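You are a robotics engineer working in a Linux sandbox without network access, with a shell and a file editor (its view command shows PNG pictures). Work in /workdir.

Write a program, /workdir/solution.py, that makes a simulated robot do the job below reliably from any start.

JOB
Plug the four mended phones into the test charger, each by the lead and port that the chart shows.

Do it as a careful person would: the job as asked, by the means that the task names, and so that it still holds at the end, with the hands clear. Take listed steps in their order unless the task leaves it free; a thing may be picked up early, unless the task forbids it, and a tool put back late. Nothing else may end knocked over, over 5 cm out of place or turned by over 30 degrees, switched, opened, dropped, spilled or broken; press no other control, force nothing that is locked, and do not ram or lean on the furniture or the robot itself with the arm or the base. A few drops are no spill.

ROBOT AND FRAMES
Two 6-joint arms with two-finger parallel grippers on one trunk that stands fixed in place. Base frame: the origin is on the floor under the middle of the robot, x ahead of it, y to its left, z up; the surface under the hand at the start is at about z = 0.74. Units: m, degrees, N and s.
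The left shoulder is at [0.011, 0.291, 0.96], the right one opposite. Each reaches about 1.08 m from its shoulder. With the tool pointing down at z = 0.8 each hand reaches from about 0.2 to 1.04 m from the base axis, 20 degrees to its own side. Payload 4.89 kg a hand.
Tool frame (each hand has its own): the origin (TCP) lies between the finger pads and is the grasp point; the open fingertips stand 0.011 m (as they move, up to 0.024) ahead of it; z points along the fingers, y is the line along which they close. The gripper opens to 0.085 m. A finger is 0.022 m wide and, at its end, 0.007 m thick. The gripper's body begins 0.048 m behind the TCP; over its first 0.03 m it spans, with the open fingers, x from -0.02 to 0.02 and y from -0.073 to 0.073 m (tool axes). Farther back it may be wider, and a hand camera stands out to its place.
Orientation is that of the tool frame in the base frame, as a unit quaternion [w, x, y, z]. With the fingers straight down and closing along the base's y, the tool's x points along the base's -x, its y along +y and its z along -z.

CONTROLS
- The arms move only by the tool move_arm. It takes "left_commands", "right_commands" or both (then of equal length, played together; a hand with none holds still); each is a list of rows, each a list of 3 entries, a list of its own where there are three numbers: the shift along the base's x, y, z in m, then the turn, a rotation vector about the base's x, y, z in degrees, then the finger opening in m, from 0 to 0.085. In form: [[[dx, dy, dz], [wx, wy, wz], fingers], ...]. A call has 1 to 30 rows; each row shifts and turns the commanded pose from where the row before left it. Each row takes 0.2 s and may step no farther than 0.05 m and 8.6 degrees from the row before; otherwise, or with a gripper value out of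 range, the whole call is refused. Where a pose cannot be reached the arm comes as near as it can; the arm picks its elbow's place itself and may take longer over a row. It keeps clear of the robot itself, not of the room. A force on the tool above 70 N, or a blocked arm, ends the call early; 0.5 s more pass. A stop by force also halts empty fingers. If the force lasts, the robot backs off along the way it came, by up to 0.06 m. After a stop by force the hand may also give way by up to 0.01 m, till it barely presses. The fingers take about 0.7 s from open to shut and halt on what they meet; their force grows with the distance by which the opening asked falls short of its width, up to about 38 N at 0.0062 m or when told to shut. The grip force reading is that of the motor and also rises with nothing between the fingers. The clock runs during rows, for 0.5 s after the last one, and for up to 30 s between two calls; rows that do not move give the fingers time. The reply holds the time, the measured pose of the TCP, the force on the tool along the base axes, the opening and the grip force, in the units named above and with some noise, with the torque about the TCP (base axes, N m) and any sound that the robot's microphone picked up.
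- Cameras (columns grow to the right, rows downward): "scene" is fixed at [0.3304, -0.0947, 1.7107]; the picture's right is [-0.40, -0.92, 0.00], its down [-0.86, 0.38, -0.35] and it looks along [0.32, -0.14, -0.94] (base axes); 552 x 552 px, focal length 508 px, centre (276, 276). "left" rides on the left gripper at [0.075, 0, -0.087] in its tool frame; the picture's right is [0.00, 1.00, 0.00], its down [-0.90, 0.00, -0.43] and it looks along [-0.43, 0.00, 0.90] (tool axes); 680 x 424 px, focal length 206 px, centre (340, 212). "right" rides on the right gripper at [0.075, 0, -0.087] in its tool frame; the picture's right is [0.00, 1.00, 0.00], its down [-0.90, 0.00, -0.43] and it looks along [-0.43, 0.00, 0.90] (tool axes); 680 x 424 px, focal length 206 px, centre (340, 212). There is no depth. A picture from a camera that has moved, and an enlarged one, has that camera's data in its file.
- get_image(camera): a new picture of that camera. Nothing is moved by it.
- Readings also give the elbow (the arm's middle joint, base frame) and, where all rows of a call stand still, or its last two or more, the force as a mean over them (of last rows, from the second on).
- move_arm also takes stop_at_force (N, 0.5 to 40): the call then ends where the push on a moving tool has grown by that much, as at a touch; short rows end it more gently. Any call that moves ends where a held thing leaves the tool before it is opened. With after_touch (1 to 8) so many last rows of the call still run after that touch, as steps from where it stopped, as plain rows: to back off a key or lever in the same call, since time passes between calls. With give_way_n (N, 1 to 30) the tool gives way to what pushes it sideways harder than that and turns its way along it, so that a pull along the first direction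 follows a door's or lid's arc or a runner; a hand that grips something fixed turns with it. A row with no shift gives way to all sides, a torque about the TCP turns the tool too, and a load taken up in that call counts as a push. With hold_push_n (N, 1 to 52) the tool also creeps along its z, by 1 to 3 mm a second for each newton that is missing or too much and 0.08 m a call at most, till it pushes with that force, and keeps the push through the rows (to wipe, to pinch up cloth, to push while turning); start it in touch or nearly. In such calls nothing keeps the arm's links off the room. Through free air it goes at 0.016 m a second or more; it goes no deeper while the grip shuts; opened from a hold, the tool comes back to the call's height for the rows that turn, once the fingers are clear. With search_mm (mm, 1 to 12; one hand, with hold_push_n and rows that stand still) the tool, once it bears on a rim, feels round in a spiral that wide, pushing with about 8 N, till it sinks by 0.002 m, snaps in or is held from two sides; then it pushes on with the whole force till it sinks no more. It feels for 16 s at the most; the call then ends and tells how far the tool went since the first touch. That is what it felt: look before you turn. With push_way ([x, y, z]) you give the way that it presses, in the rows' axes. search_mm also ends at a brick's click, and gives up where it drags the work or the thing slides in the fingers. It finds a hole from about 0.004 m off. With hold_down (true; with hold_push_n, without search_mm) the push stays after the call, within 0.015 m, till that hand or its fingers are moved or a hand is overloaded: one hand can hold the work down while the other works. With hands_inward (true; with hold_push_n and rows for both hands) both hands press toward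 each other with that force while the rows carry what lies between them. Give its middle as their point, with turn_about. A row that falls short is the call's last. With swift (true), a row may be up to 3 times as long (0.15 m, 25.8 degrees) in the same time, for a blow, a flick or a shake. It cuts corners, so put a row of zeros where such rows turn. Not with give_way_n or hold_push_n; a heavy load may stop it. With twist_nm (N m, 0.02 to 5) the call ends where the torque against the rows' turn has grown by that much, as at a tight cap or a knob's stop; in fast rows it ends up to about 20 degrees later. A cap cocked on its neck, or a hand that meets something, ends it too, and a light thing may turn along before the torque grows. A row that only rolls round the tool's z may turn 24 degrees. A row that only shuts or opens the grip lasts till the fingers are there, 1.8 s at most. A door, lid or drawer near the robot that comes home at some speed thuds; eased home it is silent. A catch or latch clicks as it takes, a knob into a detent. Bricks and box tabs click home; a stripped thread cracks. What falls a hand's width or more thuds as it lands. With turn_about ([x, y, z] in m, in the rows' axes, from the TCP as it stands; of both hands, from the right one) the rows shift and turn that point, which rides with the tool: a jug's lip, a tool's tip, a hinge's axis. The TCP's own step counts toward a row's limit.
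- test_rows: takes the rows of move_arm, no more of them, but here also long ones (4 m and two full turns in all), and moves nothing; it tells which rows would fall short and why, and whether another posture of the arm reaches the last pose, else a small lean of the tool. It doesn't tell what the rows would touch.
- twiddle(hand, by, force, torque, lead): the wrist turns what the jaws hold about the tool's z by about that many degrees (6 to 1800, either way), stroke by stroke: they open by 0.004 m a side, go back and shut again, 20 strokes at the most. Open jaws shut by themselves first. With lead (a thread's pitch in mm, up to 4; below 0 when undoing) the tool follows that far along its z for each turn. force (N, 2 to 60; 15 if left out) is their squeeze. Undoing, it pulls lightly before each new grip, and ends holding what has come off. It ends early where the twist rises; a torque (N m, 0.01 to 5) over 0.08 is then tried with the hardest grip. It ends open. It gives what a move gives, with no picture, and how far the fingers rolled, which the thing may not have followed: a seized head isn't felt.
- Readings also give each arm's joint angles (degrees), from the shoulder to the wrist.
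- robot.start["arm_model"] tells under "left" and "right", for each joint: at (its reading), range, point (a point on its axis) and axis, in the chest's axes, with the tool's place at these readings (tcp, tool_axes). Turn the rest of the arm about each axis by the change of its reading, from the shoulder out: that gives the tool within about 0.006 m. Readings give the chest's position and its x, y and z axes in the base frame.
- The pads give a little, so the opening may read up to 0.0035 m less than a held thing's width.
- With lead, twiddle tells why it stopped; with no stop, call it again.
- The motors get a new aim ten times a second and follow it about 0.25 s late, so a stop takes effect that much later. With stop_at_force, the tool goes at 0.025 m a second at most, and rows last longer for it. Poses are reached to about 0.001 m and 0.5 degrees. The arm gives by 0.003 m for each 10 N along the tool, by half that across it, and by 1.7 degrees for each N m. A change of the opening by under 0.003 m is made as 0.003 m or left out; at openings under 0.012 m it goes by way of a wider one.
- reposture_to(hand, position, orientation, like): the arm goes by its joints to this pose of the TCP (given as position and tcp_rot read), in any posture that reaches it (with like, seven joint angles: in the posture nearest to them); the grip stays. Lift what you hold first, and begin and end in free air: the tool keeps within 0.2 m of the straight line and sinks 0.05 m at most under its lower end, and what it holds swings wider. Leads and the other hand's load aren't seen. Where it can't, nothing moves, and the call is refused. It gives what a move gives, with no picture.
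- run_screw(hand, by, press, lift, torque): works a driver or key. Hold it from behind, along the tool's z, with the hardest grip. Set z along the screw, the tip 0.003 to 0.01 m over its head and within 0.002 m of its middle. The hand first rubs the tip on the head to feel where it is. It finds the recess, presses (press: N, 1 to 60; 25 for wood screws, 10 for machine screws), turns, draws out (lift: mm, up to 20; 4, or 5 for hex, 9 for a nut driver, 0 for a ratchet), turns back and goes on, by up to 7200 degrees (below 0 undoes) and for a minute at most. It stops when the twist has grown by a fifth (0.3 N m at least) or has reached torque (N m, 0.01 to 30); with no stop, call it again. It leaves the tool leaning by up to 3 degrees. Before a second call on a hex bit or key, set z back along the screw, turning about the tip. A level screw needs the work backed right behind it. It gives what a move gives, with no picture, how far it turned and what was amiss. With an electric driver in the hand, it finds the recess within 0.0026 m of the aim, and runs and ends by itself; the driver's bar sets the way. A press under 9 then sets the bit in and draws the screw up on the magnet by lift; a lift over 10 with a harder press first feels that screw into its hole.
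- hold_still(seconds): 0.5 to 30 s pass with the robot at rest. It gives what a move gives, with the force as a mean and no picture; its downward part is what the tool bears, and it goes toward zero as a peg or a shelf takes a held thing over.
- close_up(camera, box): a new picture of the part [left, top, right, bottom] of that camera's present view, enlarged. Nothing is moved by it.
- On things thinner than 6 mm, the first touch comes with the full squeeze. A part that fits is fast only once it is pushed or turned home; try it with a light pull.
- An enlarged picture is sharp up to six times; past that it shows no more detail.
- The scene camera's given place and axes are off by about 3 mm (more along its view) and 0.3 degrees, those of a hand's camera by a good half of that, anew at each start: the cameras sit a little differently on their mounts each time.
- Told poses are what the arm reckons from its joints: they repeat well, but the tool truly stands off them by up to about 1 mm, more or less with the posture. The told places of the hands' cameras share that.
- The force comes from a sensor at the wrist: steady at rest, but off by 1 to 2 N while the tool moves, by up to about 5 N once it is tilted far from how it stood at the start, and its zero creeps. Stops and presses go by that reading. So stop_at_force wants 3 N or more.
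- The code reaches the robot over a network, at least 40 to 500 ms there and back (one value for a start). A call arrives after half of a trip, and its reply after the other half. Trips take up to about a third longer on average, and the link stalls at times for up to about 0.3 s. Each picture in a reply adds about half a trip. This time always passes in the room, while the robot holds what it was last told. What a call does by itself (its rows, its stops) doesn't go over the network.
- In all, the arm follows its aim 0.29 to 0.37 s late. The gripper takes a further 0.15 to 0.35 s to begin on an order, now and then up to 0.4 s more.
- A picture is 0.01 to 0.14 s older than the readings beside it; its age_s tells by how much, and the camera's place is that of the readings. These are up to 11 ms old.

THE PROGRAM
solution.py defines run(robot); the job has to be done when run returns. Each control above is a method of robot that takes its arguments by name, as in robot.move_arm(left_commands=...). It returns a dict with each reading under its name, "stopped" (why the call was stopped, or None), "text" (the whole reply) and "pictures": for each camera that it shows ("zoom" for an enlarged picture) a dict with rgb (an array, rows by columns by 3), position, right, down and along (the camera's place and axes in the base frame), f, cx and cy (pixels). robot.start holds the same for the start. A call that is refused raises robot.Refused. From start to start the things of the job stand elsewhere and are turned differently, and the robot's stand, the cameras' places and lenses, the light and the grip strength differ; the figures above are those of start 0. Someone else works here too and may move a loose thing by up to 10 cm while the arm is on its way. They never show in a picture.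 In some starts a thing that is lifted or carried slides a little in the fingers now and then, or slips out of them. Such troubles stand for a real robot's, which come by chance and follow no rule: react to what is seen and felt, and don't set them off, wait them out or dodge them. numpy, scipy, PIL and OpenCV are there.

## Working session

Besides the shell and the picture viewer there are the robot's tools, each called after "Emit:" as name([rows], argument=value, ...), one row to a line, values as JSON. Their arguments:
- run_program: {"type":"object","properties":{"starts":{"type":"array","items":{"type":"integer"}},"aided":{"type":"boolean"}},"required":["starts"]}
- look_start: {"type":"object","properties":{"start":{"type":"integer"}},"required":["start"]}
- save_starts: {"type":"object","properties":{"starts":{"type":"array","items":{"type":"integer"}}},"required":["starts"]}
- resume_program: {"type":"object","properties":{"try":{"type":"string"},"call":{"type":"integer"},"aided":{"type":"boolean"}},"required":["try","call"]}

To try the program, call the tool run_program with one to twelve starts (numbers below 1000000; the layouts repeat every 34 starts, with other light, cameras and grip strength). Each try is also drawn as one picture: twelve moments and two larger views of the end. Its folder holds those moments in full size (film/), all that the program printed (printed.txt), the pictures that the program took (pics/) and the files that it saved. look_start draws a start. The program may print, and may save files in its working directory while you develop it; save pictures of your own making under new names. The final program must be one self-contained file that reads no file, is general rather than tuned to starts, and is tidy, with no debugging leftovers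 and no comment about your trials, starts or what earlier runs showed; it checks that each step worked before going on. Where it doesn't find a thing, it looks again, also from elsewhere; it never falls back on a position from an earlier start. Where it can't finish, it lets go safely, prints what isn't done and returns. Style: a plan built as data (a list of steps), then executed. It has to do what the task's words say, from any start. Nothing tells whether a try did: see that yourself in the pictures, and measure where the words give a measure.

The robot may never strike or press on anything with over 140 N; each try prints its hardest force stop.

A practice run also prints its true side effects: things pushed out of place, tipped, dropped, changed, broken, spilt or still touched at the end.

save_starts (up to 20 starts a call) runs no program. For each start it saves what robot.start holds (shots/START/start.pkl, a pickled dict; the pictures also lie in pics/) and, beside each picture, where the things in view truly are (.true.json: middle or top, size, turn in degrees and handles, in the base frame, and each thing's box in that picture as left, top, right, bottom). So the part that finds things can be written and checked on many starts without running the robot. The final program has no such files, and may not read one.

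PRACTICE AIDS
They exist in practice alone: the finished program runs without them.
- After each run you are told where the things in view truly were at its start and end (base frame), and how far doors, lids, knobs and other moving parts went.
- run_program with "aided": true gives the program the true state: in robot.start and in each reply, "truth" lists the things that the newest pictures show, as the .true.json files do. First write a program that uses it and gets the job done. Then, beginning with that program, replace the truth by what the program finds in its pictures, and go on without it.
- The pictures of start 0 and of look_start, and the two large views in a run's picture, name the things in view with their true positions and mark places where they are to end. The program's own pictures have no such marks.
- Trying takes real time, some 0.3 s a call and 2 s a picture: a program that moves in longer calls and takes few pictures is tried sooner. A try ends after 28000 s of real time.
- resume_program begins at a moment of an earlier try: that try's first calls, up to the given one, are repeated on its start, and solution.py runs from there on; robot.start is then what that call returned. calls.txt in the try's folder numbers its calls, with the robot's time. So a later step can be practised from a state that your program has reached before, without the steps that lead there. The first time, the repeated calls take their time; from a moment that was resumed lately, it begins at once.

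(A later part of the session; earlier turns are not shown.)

```bash
cd /workdir && sed -n 1,330p src/g_job.py
```

```text
# ---------------------------------------------------------------- the job

@dataclass
class Socket:
    """A socket's mouth; shifts tell, for each camera, how to move it so that it sees the mouth there."""
    name: str
    shape: PlugShape
    pose: Pose
    shifts: dict = field(default_factory=dict)

    def plug_pose(self, height):
        """A plug that stands on end with its tip so high over the mouth."""
        return self.pose @ Pose(Z * (height + self.shape.body[0] / 2 + self.shape.tip[0]), turn(Y, 90))

    @property
    def seated(self):
        return self.plug_pose(-self.shape.tip[0])

    def shift_in(self, view, reach):
        """How to move a view's camera so that it sees the mouth where it is; None if it does not see it."""
        pixel = spot_socket(view, self.pose, self.shape, reach)
        if pixel is None:
            return None
        ray, offset = view.rays(pixel), self.pose.p - view.camera.p
        return offset - ray * (offset @ ray)


@dataclass(eq=False)
class Step:
    """Put one end of a lead into a socket; mate is the step for its other end.

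    gap is by how much the plug stands short of home in the socket, None while it is elsewhere.
    """
    lead: str
    socket: Socket
    mate: "Step" = None
    gap: float = None
    tries: int = 0
    balked: bool = False
    tipping: float = -52

    def __str__(self):
        return f"the {self.lead} lead into {self.socket.name}"

    @property
    def done(self):
        return self.gap is not None and self.gap < 0.0025

    @property
    def anchor(self):
        """Where the cord leaves the lead's other plug, if that is in its socket."""
        return self.mate.socket.seated.p + 0.025 * Z if self.mate.gap is not None else None


@dataclass
class Survey:
    """A plug (None if it is hidden), the views about it, and its own and the other leads as balls."""
    plug: Plug
    views: list
    own: tuple
    others: tuple

    def with_others(self, chosen):
        return tuple(np.concatenate([own[chosen], others]) for own, others in zip(self.own, self.others))

    def about_plug(self):
        """The balls of all leads but those of the plug itself."""
        outer = Box(self.plug.pose.shifted(-0.008 * self.plug.pose.R[:, 0]), np.add(self.plug.shape.body, [0.016, 0, 0]))
        return self.with_others(outer.distance(self.own[0]) > 0.004)

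    def about_cord(self):
        """The balls of all leads but those of this one's cord."""
        return self.with_others(self.own[1] > 0.0032)


class Job:
    """The right hand plugs; the left one only lends its camera."""

    def __init__(self, robot):
        self.hand, self.watcher = Arm(robot, "right"), Arm(robot, "left")
        self.charger = self.phones = self.workplace = None

    # ------------------------------------------------------------ looking about

    def near_charger(self, x, y, height):
        return self.charger.place([x, y, height - CHARGER_SIZE[2]])

    def park_watcher(self):
        park = Pose(np.array([0.55, 0.45, 1.1]), tool_frame(-70, 58))
        if np.linalg.norm(self.watcher.pose.p - park.p) > 0.01:
            self.watcher.move(park, opening=0.02)

    def post_watcher(self, shape):
        """Bring the left camera to where it looks along the row of sockets of a shape, a little from behind."""
        x, yaw = (0.055, -70) if shape is WIDE else (0.1, -80)
        self.watcher.aim_camera(self.near_charger(x, 0.33, 0.29), self.charger.R @ tool_frame(yaw, 58))

    def aloft(self, pose):
        """A pose over this one at which the hand is clear of the phones and their cords."""
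        return self.hand.model.drawn_in(Pose(np.r_[pose.p[:2], TABLE_Z + TRAVEL_HEIGHT], pose.R))

    def rise(self):
        if self.hand.pose.p[2] < TABLE_Z + TRAVEL_HEIGHT - 0.01:
            self.hand.move(self.aloft(self.hand.pose))

    def look_from(self, place, target, half_height):
        lean = np.degrees(np.arctan2(target[0] - place[0], place[2] - target[2])) - 6
        self.hand.aim_camera(place, tool_frame(0, lean), opening=0.085)
        return self.hand.close_up(target, half_height)

    def find_fixture(self):
        """Find the charger and the phones' sockets, and how the right camera sits on its mount."""
        for place in SEARCH_PLACES:
            self.hand.move(Pose(np.array(place), tool_frame(0, 0)), opening=0.085)
            view = self.hand.picture()
            charger = find_charger(view)
            note("charger", charger and charger.p)  #dbg
            if charger is None:
                continue
            self.hand.calibration.gains = self.hand.calibration.gains * colour_gains(view, charger)
            target, views = charger.place([0.045, 0, 0.06]), []
            for lean, roll in ((10, -70), (12, 0), (10, 70), (25, 140), (35, 0)):
                orientation = tool_frame(0, lean, roll)
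                self.hand.aim_camera(target - orientation @ [-0.027, 0, 0.27], orientation)
                views.append(self.hand.close_up(target, 0.14))
            fixture = adjust_fixture(views, charger, find_phone_sockets(views, charger))
            note("fixture", fixture and (fixture[0].p, heading_of(fixture[0].R[:, 0]), fixture[1], fixture[2]))  #dbg
            colours = fixture and phone_colours(views[-1], *fixture[:2])
            if colours:
                self.charger, places, self.hand.calibration.mount = fixture
                self.phones = dict(zip(colours, places))
                self.workplace = Workplace(self.charger, places)
                return
        raise Trouble("the charger and the phones were not found")

    def find_chart(self):
        for y, height in ((0.05, 0.32), (-0.05, 0.3), (0.12, 0.36), (0.0, 0.4)):
            self.hand.aim_camera(self.near_charger(-0.22, y, height), tool_frame(0, 62))
            chart = read_chart(self.hand.close_up(self.near_charger(0.22, y + 0.04, 0.18), 0.24), self.charger)
            note("chart", chart)  #dbg
            if chart:
                return chart
        raise Trouble("the chart could not be read")

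    def make_plan(self):
        """Two steps for each line of the chart."""
        self.park_watcher()
        self.find_fixture()
        plan = []
        for number, lead, colour in self.find_chart():
            wide = Step(lead, Socket(f"port {number}", WIDE, Pose(port_places(self.charger)[number - 1], self.charger.R)))
            slim = Step(lead, Socket(f"the {colour} phone", SLIM, Pose(self.phones[colour], self.charger.R)))
            wide.mate, slim.mate = slim, wide
            plan += [wide, slim]
        return plan

    def sight_row(self, row):
        """Note where the left camera sees a row of sockets; what most of them tell stands in for a miss."""
        self.post_watcher(row[0].shape)
        views = [self.watcher.close_up(socket.pose.p, 0.03) for socket in row]
        shifts = [socket.shift_in(view, 0.018) for socket, view in zip(row, views)]
        common = np.median([shift for shift in shifts if shift is not None] or [np.zeros(3)], axis=0)
        for socket, view in zip(row, views):
            view.camera = view.camera.shifted(common)
            rest = socket.shift_in(view, 0.005)
            socket.shifts["left"] = common + rest if rest is not None and np.linalg.norm(rest) < 0.0012 else common
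            note("sight left", socket.name, 1000 * common, rest is not None and 1000 * rest)  #dbg

    def sight_sockets(self, sockets):
        """See each socket with both cameras, from where they will see its plug."""
        rows = [sorted((socket for socket in sockets if socket.shape is shape), key=lambda socket: socket.pose.p[1])
                for shape in (SLIM, WIDE)]
        for row in rows:
            self.sight_row(row)
        self.watcher.calibration.gains = colour_gains(self.watcher.picture(), self.charger)
        self.park_watcher()
        for socket in rows[0] + rows[1]:
            over = socket.plug_pose(0.07) @ hold_of(socket.shape, socket.shape.leans[0]).inverse()
            if abs(over.p[2] - self.hand.pose.p[2]) > 0.02:
                self.hand.move(Pose(np.r_[over.p[:2], self.hand.pose.p[2]], over.R), opening=0.03)
            self.hand.move(over)
            shift = socket.shift_in(self.hand.close_up(socket.pose.p, 0.03), 0.005)
            socket.shifts["right"] = shift if shift is not None and np.linalg.norm(shift) < 0.002 else np.zeros(3)
            note("sight right", socket.name, shift is not None and 1000 * shift)  #dbg
        self.hand.shift(-0.05 * self.charger.R[:, 0])

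    def near_view(self, arm, socket, target):
        """A close view of a plug at a socket, true to where that camera saw the socket."""
        view = arm.close_up(target, 0.035)
        view.camera = view.camera.shifted(socket.shifts[arm.side])
        view.strictness = 0.6 if arm is self.watcher else 0.8
        if arm is self.watcher:
            view.blinds = finger_boxes(self.hand.pose, self.hand.width)[:1]
        return view

    def review(self, plan):
        """See how each plug that was tried stands in its socket; where one is missed, look once more."""
        doubtful, views = [step for step in plan if step.tries], []
        for places in REVIEW_PLACES:
            if not doubtful:
                return
            self.rise()
            views += [self.look_from(self.near_charger(*place), self.near_charger(0.04, 0, 0.105), 0.115) for place in places]
            for step in doubtful:
                seated = step.socket.seated
                plug = fit_plug(views, step.lead, step.socket.shape, seated)
                sunk, *aside = seated.local(plug.pose.p)
                stands = plug.misfit < 0.45 and np.linalg.norm(aside) < 0.005 and plug.pose.R[2, 0] < -0.95
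                step.gap = -sunk if stands and -sunk < step.socket.shape.tip[0] + 0.001 else None
                if plug.misfit < 0.7 and (plug.misfit > 0.25 or not step.done or abs(sunk) > 0.0012 or np.linalg.norm(aside) > 0.002): show("review", views, step.lead, plug); note("  review", step, round(plug.misfit, 2), (1000 * seated.local(plug.pose.p)).round(1))  #dbg
            note("review", [str(step) for step in doubtful if not step.done])  #dbg
            doubtful = [step for step in doubtful if not step.done]

    # ------------------------------------------------------------ finding a plug

    def on_bench(self, points):
        """Which points lie where a lead can lie, and not on the chart or the things aside."""
        x, y, _ = np.moveaxis(self.charger.local(points), -1, 0)
        return (x < 0.13) & (x > -0.4) & (y < 0.262) & (y > -0.45)

    def overview(self):
        self.rise()
        return self.look_from(self.near_charger(-0.14, 0, 0.42), self.near_charger(-0.1, 0, 0), 0.2)

    def bench_places(self, view, mask):
        places = view.on_plane(np.argwhere(mask)[:, ::-1], self.workplace.table * Z)
        return places[self.on_bench(places)]

    def next_step(self, steps, overview):
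        """The rest of a lead that is begun, else the wide end of the lead that lies uppermost."""
        def burden(step):
            pixel_size = overview.pixel_size(self.near_charger(-0.1, 0, 0))
            covered = len(self.bench_places(overview, covered_parts(overview, step.lead, pixel_size)))
            return step.tries // 5, not step.mate.done, round(covered * pixel_size ** 2 / 4e-5), -step.socket.pose.p[1]

        return min(steps, key=burden)

    def where_to_look(self, step, overview):
        """The middle of the loose plugs of a lead, else of the whole lead, and how far to look about it."""
        pixel_size = overview.pixel_size(self.near_charger(-0.1, 0, 0))
        places = self.bench_places(overview, thickness_map(overview, step.lead, pixel_size) > 0.0033 / pixel_size)
        if step.anchor is not None:
            plugged = overview.on_plane(overview.project(step.anchor - 0.015 * Z), self.workplace.table * Z)
            places = places[np.linalg.norm(places - plugged, axis=1) > 0.045]
        if len(places) < 5 or step.tries % 3 == 0:
            places = self.bench_places(overview, overview.masks[step.lead])
        if len(places) < 5:
            return self.near_charger(-0.1, 0, 0), 0.3
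        low, high = places.min(axis=0), places.max(axis=0)
        return (low + high) / 2, max(((high - low) / 2).max() + 0.05, 0.09)

    def survey(self, step, focus, half):
        """Look at a place from three sides and find the plug for a step."""
        middle = self.charger.local(focus)[1]
        views = [self.look_from(self.near_charger(x, np.clip(middle + y, -0.21 + 0.12 * (y >= 0), 0.34), height), focus, half)
                 for x, y, height in SURVEY_PLACES[(step.tries - 1) % len(SURVEY_PLACES)]]
        balls = {}
        for lead in LEAD_COLOURS:
            points, radii = lead_points(views, lead, focus)
            balls[lead] = points[self.on_bench(points)], radii[self.on_bench(points)]
        own, shape, table = balls.pop(step.lead), step.socket.shape, self.workplace.table
        keep("survey", (step.lead, shape.name, views, focus))  #dbg
        spots = [spot for spot in thick_spots(*own) if step.anchor is None or np.linalg.norm(spot - step.anchor + 0.015 * Z) > 0.025]
        plugs = []
        for spot in spots[:3]:
            plug = plug_at(views, step.lead, shape, own[0], spot, table)
            rival = plug_at(views, step.lead, SLIM, own[0], spot, table).misfit if shape is WIDE else 1.0
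            note("  spot", round(plug.misfit, 2), round(rival, 2), tell(plug))  #dbg
            if plug.misfit < min(rival, 0.35):
                plugs.append(plug)
        others = tuple(np.concatenate(part) for part in zip(*balls.values()))
        return Survey(min(plugs, key=lambda plug: plug.misfit, default=None), views, own, others)

    def find_plug(self, step, overview):
        """Survey a lead, and once more from near if its plug was at the edge of the views."""
        focus, half = self.where_to_look(step, overview)
        survey = self.survey(step, focus, half)
        if survey.plug and np.linalg.norm(survey.plug.pose.p - focus) > 0.05:
            survey = self.survey(step, survey.plug.pose.p, 0.09)
        if survey.plug: show("survey", survey.views, step.lead, survey.plug)  #dbg
        return survey

    # ------------------------------------------------------------ taking and laying down

    def hover_over(self, grasp):
        hover = grasp.pose.backed_off(HOVER)
        short_of_limit = hover.R @ turn(Z, -0.1 * self.hand.model.solve(grasp.pose)[5])
        self.hand.move(self.aloft(Pose(hover.p, short_of_limit)), opening=grasp.opening)
        self.hand.move(hover)

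    def close_on(self, grasp):
        """Go down gently about a thing, and shut the fingers."""
        self.hand.move(grasp.pose.backed_off(0.02), speed=0.12, opening=grasp.opening)
        low = lowest_fingertip(grasp.pose, grasp.opening) < self.workplace.table + 0.001
        if self.hand.feel(grasp.pose.p - self.hand.pose.p - 0.002 * low * Z, 4, 0.008):
            if self.hand.pose.p[2] > grasp.pose.p[2] + 0.003:
                note("  early", self.hand.pose.p - grasp.pose.p)  #dbg
                self.hand.move(self.hand.pose.backed_off(0.05), speed=0.08)
                raise Trouble("the fingers came down on something")
            self.hand.play([(0.0006 * Z, np.zeros(3))])
        self.hand.grip(0.0)
        note("  closed", self.hand.width, (1000 * (self.hand.pose.p - grasp.pose.p)).round(1))  #dbg

    def let_go(self):
        """Open a little and draw the fingers back along themselves."""
        self.hand.grip(min(self.hand.width + 0.01, 0.085))
        self.hand.move(self.hand.pose.backed_off(0.05), speed=0.08)

    def carry(self, pose):
        """Move with a lead in the fingers; stop if its cord is caught or it is lost."""
        width = self.hand.width
        self.hand.move(pose, speed=0.12, guard=SNAG_FORCE)
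        if self.hand.width < width / 2:
            raise Trouble("the lead slipped out of the fingers")

    def put_back(self, way):
        """Go back through the poses of a carry, and leave the lead where it began."""
        with suppress(Trouble):
            self.park_watcher()
            for pose in reversed(way[1:]):
                self.hand.move(pose, speed=0.12)
            self.hand.move(way[0].shifted(0.015 * Z), speed=0.12)
            self.hand.feel(-0.013 * Z, 4, 0.015)
        self.let_go()

    def holds_squarely(self, shape):
        return abs(self.hand.width - shape.body[1] - 0.0001) < 0.001

    def take(self, step, survey, grasp):
        """Take a plug, if it still lies there; give its pose in the tool's frame."""
```

```bash
cd /workdir && sed -n 331,800p src/g_job.py; cat build.py dbg.py
```

```text
        plug = survey.plug
        self.hover_over(grasp)
        view = self.hand.close_up(plug.pose.p, 0.04)
        again = fit_plug(survey.views + [view], step.lead, plug.shape, plug.pose, (0.002, 0.001), table=self.workplace.table)
        misfit = outline_misfit([view], step.lead, plug.shape, again.pose)[0]
        show("hover", [view], step.lead, again); note("  hover", round(misfit, 2), tell(again))  #dbg
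        if misfit > 0.35:
            raise Trouble("the plug no longer lies where it was seen")
        grasp.pose = grasp.pose.shifted(again.pose.p - plug.pose.p)
        step.balked = True
        self.close_on(grasp)
        if not self.holds_squarely(plug.shape):
            self.let_go()
            raise Trouble("the fingers did not get the plug by its sides")
        step.balked = False
        hold = self.hand.pose.inverse() @ again.pose
        along = unit(hold.R[:, 0] * [1, 0, 1])
        return Pose(hold.p * [1, 0, 1], np.column_stack([along, Y, np.cross(along, Y)]))

    def loose_grasp(self, step, survey):
        """Any grasp by which to move a plug: of itself, else of its cord."""
        plug, table, model = survey.plug, self.workplace.table, self.hand.model
        points, radii = survey.own
        if plug:
            breadth = np.abs(level_frame(plug.pose.p, plug.pose.R[:, 0]).R[:, 1] @ plug.pose.R) @ plug.shape.body
            grasp = best_grasp(pinches(plug.pose.p, plug.pose.R[:, 0], breadth, table), model, self.workplace, *survey.about_plug())
            if grasp and abs(plug.pose.R[2, 0]) < 0.8:
                return grasp
            end = plug.pose.p
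        elif len(points) > 10 and step.tries > 1:
            lengths = lengths_along(points, points[np.argmin(radii)] if step.anchor is None else step.anchor)
            end = points[np.argmax(np.where(np.isfinite(lengths), lengths, 0))]
        else:
            raise Trouble("its plug is not to be seen")
        grasp = best_grasp(cord_pinches(points, radii, end, table), model, self.workplace, *survey.about_cord())
        if grasp is None:
            raise Trouble("the lead cannot be taken as it lies")
        return grasp

    def lay_places(self, step, survey, tipping):
        """Poses on the bench for a plug, each with a cost.

        A cord that stands in a port rolls its free plug by as much as it is led aside, so a
        slim plug is to lie toward the side that takes its roll away.
        """
        if step.socket.shape is WIDE:
            now = self.charger.local(survey.plug.pose.p)[1] if survey.plug else 0
            return [(Pose(self.near_charger(x, y, 0), self.charger.R @ turn(Z, heading)), 0.03 * abs(y - now) + abs(heading) / 1e4)
                    for x, y, heading in product((-0.07, -0.1, -0.13), np.arange(-0.24, 0.17, 0.02), (0, -40, 40))]
        foot = step.mate.socket.pose.shifted(-CHARGER_SIZE[2] * Z) @ Pose(np.zeros(3), turn(Z, 180))
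        best = -0.4 * tipping
        if survey.plug and not tipping:
            best = np.clip(heading_of(foot.local(survey.plug.pose.p)), -10, 30) + np.clip(survey.plug.roll, -25, 25)
        return [(foot @ Pose(np.zeros(3), turn(Z, side)) @ Pose(reach * X, turn(Z, heading)),
                 0.0004 * abs(side - best) + 0.1 * (0.22 - reach) + abs(heading) / 1e4)
                for side, reach, heading in product(range(-45, 46, 5), (0.22, 0.19, 0.16), (0, -30, -60, 30))]

    def lay_pose(self, step, survey, overview, grasp, tipping):
        """The tool's pose that lays a plug where the hand has room and other leads are not near."""
        table, opening = self.workplace.table, self.hand.width + 0.01
        taken = [[9, 9, 9], *self.bench_places(overview, overview.other_leads(step.lead))]
        if step.anchor is None and survey.plug:
            taken += list(survey.own[0][np.linalg.norm(survey.own[0] - survey.plug.pose.p, axis=1) > 0.04])
        tree = cKDTree(np.array(taken)[:, :2])

        def cost(entry):
            place, extra = entry
            return extra - min(tree.query(place.place([[-0.012, 0, 0], [0.008, 0, 0]])[:, :2])[0].min(), 0.024)

        hold = self.hand.pose.inverse() @ grasp.part
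        for place, _ in sorted(self.lay_places(step, survey, tipping), key=cost):
            part = place @ Pose(-grasp.behind * X, turn(X, tipping))
            if self.charger.local(part.p)[0] < -0.25 or (
                    step.anchor is not None and np.linalg.norm(part.p - step.anchor) + grasp.behind > TETHER):
                continue
            tool = part @ hold.inverse()
            tool = tool.shifted(Z * (table + 0.001 - lowest_fingertip(tool, opening)))
            if self.workplace.admits(self.hand.model, tool, opening):
                note("  lay_pose", self.charger.local(part.p).round(3), round(heading_of(part.R[:, 0])), tipping)  #dbg
                return tool
        raise Trouble("there is no room to lay the plug")

    def lay_out(self, step, survey, overview):
        """Move a plug that cannot be taken as it lies to a free place, and tip it over if it is on edge."""
        grasp, way = self.loose_grasp(step, survey), []
        note("  lay_out", round(grasp.behind, 3), round(grasp.cost, 1))  #dbg
        step.balked = False
        self.hover_over(grasp)
        self.close_on(grasp)
        try:
            if self.hand.width < 0.001:
                raise Trouble("the fingers did not get the lead")
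            on_edge = not grasp.behind and self.hand.width < step.socket.shape.body[2] + 0.002
            tool = self.lay_pose(step, survey, overview, grasp, step.tipping * on_edge)
            step.tipping *= -1 if on_edge else 1
            start = self.hand.pose
            lift = Z * (0.04 if self.charger.local(start.p)[0] < -0.05 else 0.1)
            for pose in (start.shifted(lift), tool.shifted(lift), tool.shifted(0.012 * Z)):
                way.append(self.hand.pose)
                self.carry(self.hand.model.drawn_in(pose))
            self.hand.feel(-0.012 * Z, 4, 0.015)
        except Trouble:
            self.put_back(way) if way else self.let_go()
            raise
        self.let_go()

    def way_to_socket(self, step, hold):
        """The tool's poses from over a taken plug to over its socket."""
        over = step.socket.plug_pose(INSPECTION_HEIGHT) @ hold.inverse()
        start, table = self.hand.pose, self.workplace.table

        def at(x, y, height, orientation):
            return Pose(np.r_[step.socket.pose.place([x, y, 0])[:2], table + height], orientation)

        if step.anchor is None:
            return [self.hand.model.drawn_in(start.shifted(0.12 * Z)), at(-0.19, 0.05, TRAVEL_HEIGHT, start.R),
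                    at(-0.19, 0.05, TRAVEL_HEIGHT, over.R), at(-0.19, 0.05, over.p[2] - table, over.R), over]
        ahead, between, _ = step.socket.pose.local(step.anchor) * [1, 0.5, 1]
        ahead = min(ahead, 0) - 0.065
        return [start.shifted(0.06 * Z), at(ahead, between, 0.18, start.R), at(ahead, between, 0.2, over.R),
                at(-0.07, 0, over.p[2] - table, over.R), over]

    # ------------------------------------------------------------ plugging

    def inspect(self, step, hold):
        """How the plug sits in the fingers, by both cameras; a small tilt is not believed."""
        shape = step.socket.shape
        views = [self.near_view(arm, step.socket, (self.hand.pose @ hold).p) for arm in (self.hand, self.watcher)]
        tool = self.hand.pose_in(views[0])
        guess = tool @ hold
        keep("inspect", (step.lead, shape.name, views, guess, tool))  #dbg
        plug = fit_plug(views, step.lead, shape, guess, freedom=HELD)
        note("  tilt", turn_between(guess.R, plug.pose.R).round(1))  #dbg
        if np.linalg.norm(turn_between(guess.R, plug.pose.R)) < 7.5:
            plug = fit_plug(views, step.lead, shape, guess, freedom=HELD * [1, 1, 1, 1, 0.05, 1])
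        misfits = outline_misfit(views, step.lead, shape, plug.pose)
        show("inspect", views, step.lead, plug); note("  inspect", misfits.round(2), (1000 * guess.local(plug.pose.p)).round(1), turn_between(guess.R, plug.pose.R).round(1), tell(plug).split("|")[-1])  #dbg
        if not misfits[0] < 0.3:
            raise Trouble("the plug is not to be seen in the fingers")
        return tool.inverse() @ plug.pose

    def line_up(self, step, hold):
        """Stand the plug upright over its socket; give its pose in the tool's frame."""
        for _ in range(3):
            if not self.holds_squarely(step.socket.shape):
                raise Trouble("the plug has slipped in the fingers")
            hold = self.inspect(step, hold)
            if self.workplace.clearance(self.hand.model, step.socket.seated @ hold.inverse(), self.hand.width) < -0.003:
                raise Trouble("the plug sits askew in the fingers")
            over = step.socket.plug_pose(INSPECTION_HEIGHT) @ hold.inverse()
            if np.linalg.norm(turn_between(self.hand.pose.R, over.R)) < 5:
                break
            self.hand.move(over, speed=0.08)
        return hold

    def depth(self, socket, hold):
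        """How far the held plug's tip is below a socket's mouth."""
        return socket.plug_pose(0).p[2] - (self.hand.pose @ hold).p[2]

    def push(self, socket, hold, force):
        """Push the plug down; tell whether it is home: it snapped, or came to a firm stop at the right depth."""
        tip = socket.shape.tip[0]
        firm = self.hand.feel(-Z * (tip - self.depth(socket, hold) + force / 1200), force, 0.006)
        note("  push", force, (1000 * socket.plug_pose(0).local((self.hand.pose @ hold).p)).round(1), self.hand.reading.get("heard"), self.hand.width)  #dbg
        return self.hand.heard("snap") or (firm and force > 30 and abs(self.depth(socket, hold) - tip) < 0.0025)

    def push_home(self, step, hold):
        """Try the socket's middle, then places about it, till the plug goes in."""
        socket = step.socket
        for offsets in PROBES:
            hold = self.line_up(step, hold)
            self.hand.settle(socket.plug_pose(0.003) @ hold.inverse())
            for aside in np.diff(offsets, axis=0, prepend=0):
                if aside.any():
                    self.hand.nudge(socket.pose.R @ [*aside, 0])
                if self.push(socket, hold, 20) or (self.depth(socket, hold) > 0.0014 and self.push(socket, hold, 34)):
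                    return
                slid = self.depth(socket, hold) > 0.005
                self.hand.nudge(Z * (self.depth(socket, hold) + 0.003))
                if slid:
                    break
            self.hand.move(socket.plug_pose(INSPECTION_HEIGHT) @ hold.inverse(), speed=0.05)
        raise Trouble("the plug does not go in")

    def leave_socket(self):
        self.let_go()
        self.park_watcher()
        self.hand.shift(-0.08 * self.charger.R[:, 0], guard=SNAG_FORCE)

    def press_again(self, step):
        """Take a plug that stands in its socket short of home, and push it on."""
        socket, shape = step.socket, step.socket.shape
        hold = hold_of(shape, shape.leans[0])
        plug = socket.seated.shifted(step.gap * Z)
        grasp = Grasp(plug @ hold.inverse(), shape.body[1] + 0.012, 0, plug)
        self.hover_over(grasp)
        self.close_on(grasp)
        if self.holds_squarely(shape):
            self.push(socket, hold, 40)
        self.leave_socket()

    def plug_in(self, step, overview):
        survey = self.find_plug(step, overview)
        grasps = plugging_grasps(survey.plug, self.workplace.table) if survey.plug and not step.balked else []
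        grasp = grasps and best_grasp(grasps, self.hand.model, self.workplace, *survey.about_plug())
        note("  grasp", grasp and (round(grasp.cost, 1), grasp.opening))  #dbg
        if not grasp:
            self.lay_out(step, survey, overview)
            return
        hold, way = self.take(step, survey, grasp), []
        try:
            for pose in self.way_to_socket(step, hold):
                way.append(self.hand.pose)
                self.carry(pose)
            way.append(self.hand.pose)
            self.post_watcher(step.socket.shape)
            self.push_home(step, hold)
        except Trouble:
            self.put_back(way)
            raise
        self.leave_socket()

    def recover(self):
        """After a mishap, draw the empty hand a little toward the free room before the charger."""
        with suppress(Trouble):
            self.park_watcher()
        with suppress(Trouble):
            self.hand.shift(0.04 * unit(self.near_charger(-0.2, 0, 0.4) - self.hand.pose.p), speed=0.08)

    def carry_out(self, plan):
        """Work at the open steps, looking after each try at what is done, till none is left."""
        self.sight_sockets([step.socket for step in plan])
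        idle = 0
        while idle < 4:
            idle += 1
            try:
                self.review(plan)
                steps = [step for step in plan if not step.done and step.tries < MOST_TRIES
                         and (step.socket.shape is WIDE or step.mate.done)]
                if not steps:
                    return
                overview = self.overview()
                step = self.next_step(steps, overview)
                note("STEP", step, step.tries, clock(self.hand))  #dbg
                step.tries, idle = step.tries + 1, 0
                self.plug_in(step, overview) if step.gap is None else self.press_again(step)
            except Trouble as trouble:
                print(f"{trouble}")  #dbg
                note("  TROUBLE", trouble)  #dbg
                self.recover()


def run(robot):
    robot = watched(robot)  #dbg
    job = Job(robot)
    try:
        plan = job.make_plan()
        job.carry_out(plan)
    except Trouble as trouble:
        print(f"Not done: {trouble}.")
        return
    for step in plan:
        if not step.done:
            print(f"Not done: {step}.")
import glob,sys
src=''.join(open(f).read() for f in sorted(glob.glob('/workdir/src/*.py')))
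if 'final' in sys.argv:
    src=''.join(l for l in src.splitlines(True) if not l.rstrip().endswith('#dbg'))
else:
    src+=open('/workdir/dbg.py').read()
    for f in sys.argv[1:]: src+=open(f).read()
compile(src,'solution.py','exec')
open('/workdir/solution.py','w').write(src)
print(len(src.splitlines()),'lines')

# ---- debug helpers
import pickle, time as _time
np.set_printoptions(precision=4, suppress=True, linewidth=200)
_D = {"n": 0, "truth": {}}
def note(*a):
    with open("log.txt", "a") as f: print(*a, file=f)
def clock(arm): return arm.reading["time"], round(_time.process_time()), _D.get("calls")
def _slim(o):
    if isinstance(o, View):
        return dict(view=True, rgb=np.clip(o.rgb, 0, 255).astype(np.uint8), cam=(o.camera.p, o.camera.R), f=o.f, centre=o.centre,
                    blinds=[(b.pose.p, b.pose.R, b.size) for b in o.blinds])
    if isinstance(o, Pose): return dict(pose=True, p=o.p, R=o.R)
    if isinstance(o, (list, tuple)): return [_slim(x) for x in o]
    return o
def keep(name, obj):
    _D["n"] += 1
    pickle.dump((_slim(obj), dict(_D["truth"])), open(f"k{_D['n']:03d}_{name}.pkl", "wb")); note("  kept", _D["n"], name)
def tell(plug):
    R = plug.pose.R
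    s = f"{plug.shape.name} p{plug.pose.p} head {heading_of(R[:,0]):.0f} pitch {np.degrees(np.arcsin(R[2,0])):.0f} roll {plug.roll:.0f}"
    ts = [t for n, t in _D["truth"].items() if n.endswith("plug")]
    if ts:
        t = min(ts, key=lambda t: np.linalg.norm(np.array(t["centre"]) - plug.pose.p))
        c = plug.pose.place([0.001 if plug.shape is WIDE else -0.00075, 0, 0])
        s += f" | {t['name']} err {(1000*(c-t['centre'])).round(1)}"
    return s
def draw(view, colour, plug, size=300):
    im = np.ascontiguousarray(np.clip(view.rgb, 0, 255).astype(np.uint8)[:, :, ::-1])
    c = view.project(plug.pose.p); h = 0.04 / view.pixel_size(plug.pose.p); k = size / (2 * h)
    M = np.array([[k, 0, size / 2 - k * c[0]], [0, k, size / 2 - k * c[1]]])
    im = cv2.warpAffine(im, M, (size, size), flags=cv2.INTER_CUBIC)
    px = np.stack(np.meshgrid(np.arange(size), np.arange(size)), -1).reshape(-1, 2)
    g = outline_gaps(plug.shape, plug.pose, view, view.rays((px - size / 2) / k + c)).reshape(size, size)
    cs, _ = cv2.findContours((g < 0).astype(np.uint8), cv2.RETR_LIST, cv2.CHAIN_APPROX_NONE)
    cv2.drawContours(im, cs, -1, (0, 255, 0), 1)
    cv2.circle(im, tuple(((view.project(plug.tip) - c) * k + size / 2).astype(int).tolist()), 2, (255, 0, 255), -1)
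    return im
def show(name, views, colour, plug):
    _D["n"] += 1
    cv2.imwrite(f"s{_D['n']:03d}_{name}.png", np.hstack([draw(v, colour, plug) for v in views]))
import signal, faulthandler
def _bark(*a): raise RuntimeError("watchdog: computing for too long")
class watched:
    CAP = 3300
    def __init__(s, robot):
        s._r = robot; s.start = robot.start; s.Refused = robot.Refused; s._see(robot.start); _D["calls"] = 0; s._t0 = _time.time(); s._hang = open('hang.txt', 'w')
        try: signal.signal(signal.SIGVTALRM, _bark); s._sig = True
        except ValueError: s._sig = False
        s._arm()
    def _arm(s):
        if s._sig: signal.setitimer(signal.ITIMER_VIRTUAL, 90)
        faulthandler.dump_traceback_later(900, exit=True, file=s._hang)
    def _see(s, r):
        t = r.get("truth")
        if t:
            for x in (t if isinstance(t, list) else t["things"]): _D["truth"][x["name"]] = x
        return r
    def __getattr__(s, n):
        def call(**k):
            _D["calls"] += 1
            if _time.time() - s._t0 > s.CAP: raise RuntimeError("watchdog: real time is up")
            s._arm()
            return s._see(getattr(s._r, n)(**k))
        return call
```

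```bash
cd /workdir && grep -v "kept\|sight " runs/015_start31/log.txt | cut -c1-200 | tail -80; ls runs/015_start31 | head -100
```

```text
  closed 0.0081 [ 0.1 -0.2 -0.7]
  lay_pose [-0.207  0.009 -0.036] 160 52
review ['the red lead into the black phone']
review ['the red lead into the black phone']
STEP the red lead into the black phone 2 (1210.0, 75, 525)
  spot 0.11 1.0 slim p[ 0.6162 -0.163   0.7497] head 150 pitch -11 roll -89 | slim red plug err [-0.1  0.6  0.9]
  spot 0.09 1.0 slim p[ 0.6162 -0.1629  0.7494] head 149 pitch -13 roll -90 | slim red plug err [-0.2  0.8  0.6]
  grasp []
  lay_out 0.0 0.2
  closed 0.0081 [ 0.7  0.1 -0.3]
  lay_pose [-0.217 -0.104 -0.036] 130 -52
review ['the red lead into the black phone']
review ['the red lead into the black phone']
STEP the red lead into the black phone 3 (1275.9, 79, 559)
  spot 0.13 1.0 slim p[ 0.6231 -0.2424  0.749 ] head -178 pitch -12 roll 86 | slim red plug err [-0.1  0.6  0.1]
  spot 0.13 1.0 slim p[ 0.6232 -0.2425  0.7489] head -178 pitch -12 roll 85 | slim red plug err [-0.   0.6  0.1]
  grasp []
  lay_out 0.0 0.0
  closed 0.0081 [0.3 0.2 0.6]
  lay_pose [-0.207  0.009 -0.036] 160 52
review ['the red lead into the black phone']
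review ['the red lead into the black phone']
STEP the red lead into the black phone 4 (1343.6, 84, 593)
  spot 0.1 1.0 slim p[ 0.6178 -0.1625  0.7494] head 147 pitch -13 roll -88 | slim red plug err [0.5 0.1 0.5]
  spot 0.1 1.0 slim p[ 0.618  -0.1625  0.7493] head 147 pitch -13 roll -88 | slim red plug err [0.6 0.1 0.4]
  grasp []
  lay_out 0.0 0.2
  closed 0.0081 [ 0.3 -0.5 -0.1]
  lay_pose [-0.217 -0.104 -0.036] 130 -52
review ['the red lead into the black phone']
review ['the red lead into the black phone']
STEP the red lead into the black phone 5 (1413.3, 89, 627)
  spot 0.13 1.0 slim p[ 0.6181 -0.2489  0.7496] head -176 pitch -14 roll -89 | slim red plug err [-0.2  0.1  0.8]
  spot 0.11 1.0 slim p[ 0.618  -0.249   0.7493] head -176 pitch -15 roll -90 | slim red plug err [-0.2  0.1  0.5]
  spot 0.15 1.0 slim p[ 0.6192 -0.2489  0.7496] head -176 pitch -15 roll -89 | slim red plug err [1.  0.1 0.8]
  grasp []
  lay_out 0.0 0.0
  closed 0.0081 [-0.8  0.3  0.4]
  lay_pose [-0.207  0.009 -0.036] 160 52
review ['the red lead into the black phone']
review ['the red lead into the black phone']
STEP the red lead into the black phone 6 (1481.6, 95, 661)
  spot 0.1 1.0 slim p[ 0.6176 -0.1618  0.7493] head 145 pitch -14 roll 88 | slim red plug err [0.1 0.7 0.5]
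  spot 0.1 1.0 slim p[ 0.6177 -0.1619  0.7493] head 145 pitch -14 roll 88 | slim red plug err [0.3 0.7 0.5]
  spot 0.1 1.0 slim p[ 0.6174 -0.1617  0.7496] head 145 pitch -14 roll 88 | slim red plug err [-0.   0.8  0.8]
  grasp []
  lay_out 0.0 0.2
  closed 0.0081 [0.4 0.2 0.6]
  lay_pose [-0.217 -0.104 -0.036] 130 -52
review ['the red lead into the black phone']
review ['the red lead into the black phone']
STEP the red lead into the black phone 7 (1555.2, 100, 695)
  spot 0.12 1.0 slim p[ 0.6221 -0.2483  0.7497] head -178 pitch -17 roll -87 | slim red plug err [-0.2  0.7 -0.1]
  spot 0.44 1.0 slim p[ 0.8501 -0.2142  0.7566] head 126 pitch 57 roll 57 | wide red plug err [ 24.3  16.5 -33. ]
  spot 0.11 1.0 slim p[ 0.6221 -0.2484  0.7498] head -178 pitch -17 roll -87 | slim red plug err [-0.2  0.7  0.1]
  grasp []
  lay_out 0.0 0.0
  closed 0.0081 [ 0.1 -0.1 -0.7]
  lay_pose [-0.207  0.009 -0.036] 160 52
review ['the red lead into the black phone']
review ['the red lead into the black phone']
STEP the red lead into the black phone 8 (1623.8, 104, 729)
  spot 0.09 1.0 slim p[ 0.6168 -0.1642  0.7499] head 144 pitch -14 roll -89 | slim red plug err [0.4 0.4 0.1]
  spot 0.09 1.0 slim p[ 0.6167 -0.1642  0.7496] head 144 pitch -15 roll -89 | slim red plug err [ 0.3  0.4 -0.2]
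  grasp []
  lay_out 0.0 0.2
  closed 0.0081 [-0.2 -0.1 -0.1]
  lay_pose [-0.217 -0.104 -0.036] 130 -52
review ['the red lead into the black phone']
review ['the red lead into the black phone']
STEP the red lead into the black phone 9 (1689.4, 109, 763)
  spot 0.15 1.0 slim p[ 0.6212 -0.2486  0.7494] head -176 pitch -15 roll -89 | slim red plug err [-0.1  0.4 -0.4]
  spot 0.55 1.0 slim p[ 0.7976 -0.1737  0.775 ] head -135 pitch -61 roll -65 | wide orange plug err [-28.1  13.6 -13.4]
  spot 0.13 1.0 slim p[ 0.6212 -0.2487  0.7491] head -177 pitch -15 roll 90 | slim red plug err [-0.1  0.3 -0.7]
  grasp []
  lay_out 0.0 0.0
  closed 0.0081 [ 0.3 -0.2  0.3]
  lay_pose [-0.207  0.009 -0.036] 160 52
review ['the red lead into the black phone']
review ['the red lead into the black phone']
calls.txt
film
film.png
hang.txt
k001_survey.pkl
k002_survey.pkl
k005_inspect.pkl
k007_survey.pkl
k008_survey.pkl
k011_survey.pkl
k012_survey.pkl
k014_survey.pkl
k015_survey.pkl
k018_inspect.pkl
k020_survey.pkl
k023_inspect.pkl
k025_survey.pkl
k026_survey.pkl
k028_survey.pkl
k031_inspect.pkl
k033_survey.pkl
k036_inspect.pkl
k038_survey.pkl
k039_survey.pkl
k042_inspect.pkl
k044_survey.pkl
k046_survey.pkl
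k047_survey.pkl
k050_inspect.pkl
k052_survey.pkl
k053_survey.pkl
k055_survey.pkl
k056_survey.pkl
k058_survey.pkl
k059_survey.pkl
k061_survey.pkl
k062_survey.pkl
k064_survey.pkl
k065_survey.pkl
k067_survey.pkl
k068_survey.pkl
k070_survey.pkl
k071_survey.pkl
k073_survey.pkl
k074_survey.pkl
k076_survey.pkl
k077_survey.pkl
k079_survey.pkl
k080_survey.pkl
log.txt
pics
printed.txt
s003_survey.png
s004_hover.png
s006_inspect.png
s009_survey.png
s010_hover.png
s013_survey.png
s016_survey.png
s017_hover.png
s019_inspect.png
s021_survey.png
s022_hover.png
s024_inspect.png
s027_survey.png
s029_survey.png
s030_hover.png
s032_inspect.png
s034_survey.png
s035_hover.png
s037_inspect.png
s040_survey.png
s041_hover.png
s043_inspect.png
s045_survey.png
s048_survey.png
s049_hover.png
s051_inspect.png
s054_survey.png
s057_survey.png
s060_survey.png
s063_survey.png
s066_survey.png
s069_survey.png
s072_survey.png
s075_survey.png
s078_survey.png
s081_survey.png
solution.py
```

```bash
cd /workdir && for s in 0 1 2 4 6 7 8 9 10 11 12 31; do echo "== $s: steps $(grep -c STEP runs/015_start$s/log.txt) layouts $(grep -c lay_out runs/015_start$s/log.txt)"; grep STEP runs/015_start$s/log.txt | awk '{print $3, $6, $7, $8}' | sed 's/ (.*//' | tr '\n' ';' | cut -c1-600; echo; done; cat tmp/v1.py dev.py
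```

```text
== 0: steps 9 layouts 1
yellow port 1 0;yellow the pink phone;blue port 2 0;blue the white phone;blue the white phone;orange port 3 0;orange the green phone;red port 4 0;red the black phone;

== 1: steps 10 layouts 2
yellow port 1 0;yellow the pink phone;blue port 2 0;blue the white phone;blue the white phone;orange port 3 0;orange the green phone;red port 4 0;red the black phone;red the black phone;

== 2: steps 12 layouts 3
yellow port 1 0;yellow the pink phone;blue port 2 0;blue the white phone;blue the white phone;orange port 3 0;orange the green phone;red port 4 0;red the black phone;red the black phone;red the black phone;red the black phone;

== 4: steps 10 layouts 2
yellow port 1 0;yellow the pink phone;yellow the pink phone;blue port 2 0;blue the white phone;blue the white phone;orange port 3 0;orange the green phone;red port 4 0;red the black phone;

== 6: steps 10 layouts 2
yellow port 1 0;yellow the pink phone;yellow the pink phone;blue port 2 0;blue the white phone;blue the white phone;orange port 3 0;orange the green phone;red port 4 0;red the black phone;

== 7: steps 11 layouts 1
yellow port 1 0;yellow the pink phone;yellow the pink phone;blue port 2 0;blue the white phone;yellow port 1 1;orange port 3 0;yellow port 1 2;orange the green phone;red port 4 0;red the black phone;

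== 8: steps 18 layouts 2
yellow port 1 0;yellow the pink phone;yellow the pink phone;yellow the pink phone;yellow the pink phone;yellow the pink phone;blue port 2 0;blue the white phone;orange port 3 0;orange the green phone;red port 4 0;red the black phone;yellow the pink phone;yellow the pink phone;yellow the pink phone;yellow the pink phone;red port 4 1;yellow the pink phone;

== 9: steps 11 layouts 3
yellow port 1 0;yellow the pink phone;yellow the pink phone;blue port 2 0;blue the white phone;blue the white phone;orange port 3 0;orange the green phone;red port 4 0;red the black phone;red the black phone;

== 10: steps 12 layouts 3
yellow port 1 0;yellow the pink phone;blue port 2 0;blue the white phone;blue the white phone;orange port 3 0;orange the green phone;red port 4 0;red port 4 1;red port 4 2;red port 4 3;red the black phone;

== 11: steps 10 layouts 2
yellow port 1 0;yellow the pink phone;yellow the pink phone;blue port 2 0;blue the white phone;blue the white phone;orange port 3 0;orange the green phone;red port 4 0;red the black phone;

== 12: steps 11 layouts 1
yellow port 1 0;yellow port 1 1;yellow the pink phone;blue port 2 0;blue port 2 1;blue the white phone;red port 4 0;red the black phone;red the black phone;orange port 3 0;orange the green phone;

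== 31: steps 21 layouts 13
yellow port 1 0;yellow the pink phone;yellow the pink phone;yellow the pink phone;blue port 2 0;blue the white phone;blue the white phone;orange port 3 0;orange the green phone;red port 4 0;red port 4 1;red the black phone;red the black phone;red the black phone;red the black phone;red the black phone;red the black phone;red the black phone;red the black phone;red the black phone;red the black phone;

exec(open('/workdir/dev.py').read())
ims=[]
for f in sys.argv[1:]:
    lead,shape,views,focus=K(f)
    print(f,lead,shape,focus)
    row=[cv2.resize(np.clip(v.rgb,0,255).astype(np.uint8)[:,:,::-1],(480,300),interpolation=cv2.INTER_AREA) for v in views]
    ims.append(np.hstack(row))
cv2.imwrite('tmp/g.png',np.vstack(ims))
import glob,pickle,sys,time,os,json
sys.path.insert(0,"/workdir")
src=''.join(open(f).read() for f in sorted(glob.glob('/workdir/src/*.py')))
open('/workdir/tmp/all_src.py','w').write(src)
exec(compile(src,'/workdir/tmp/all_src.py','exec'))
np.set_printoptions(precision=4, suppress=True, linewidth=170)
def LV(run,n,cal=None): return View(pickle.load(open(f'/workdir/runs/{run}/{n}.pkl','rb'))[0],cal or Calibration())
def paint(v):
    im=np.clip(v.rgb,0,255).astype(np.uint8)[:,:,::-1]//2
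    for c,col in zip(LEAD_COLOURS,((0,255,255),(255,128,0),(0,140,255),(0,0,255))): im[v.masks[c]]=col
    return np.ascontiguousarray(im)
exec(open('/workdir/dbg.py').read())
def note(*a): print(*a)
def _fat(o):
    if isinstance(o,dict) and o.get('view'):
        v=View.__new__(View); v.rgb=o['rgb'].astype(np.float32); v.camera=v.told=Pose(*o['cam']); v.f=o['f']; v.strictness=1.0; v.centre=o['centre']; v.blinds=[Box(Pose(p,R),s) for p,R,s in o['blinds']]; return v
    if isinstance(o,dict) and o.get('pose'): return Pose(o['p'],o['R'])
    if isinstance(o,list): return [_fat(x) for x in o]
    return o
def K(f):
    o,t=pickle.load(open(f,'rb')); _D['truth']=t; return _fat(o)
SH={'wide':WIDE,'slim':SLIM}
```

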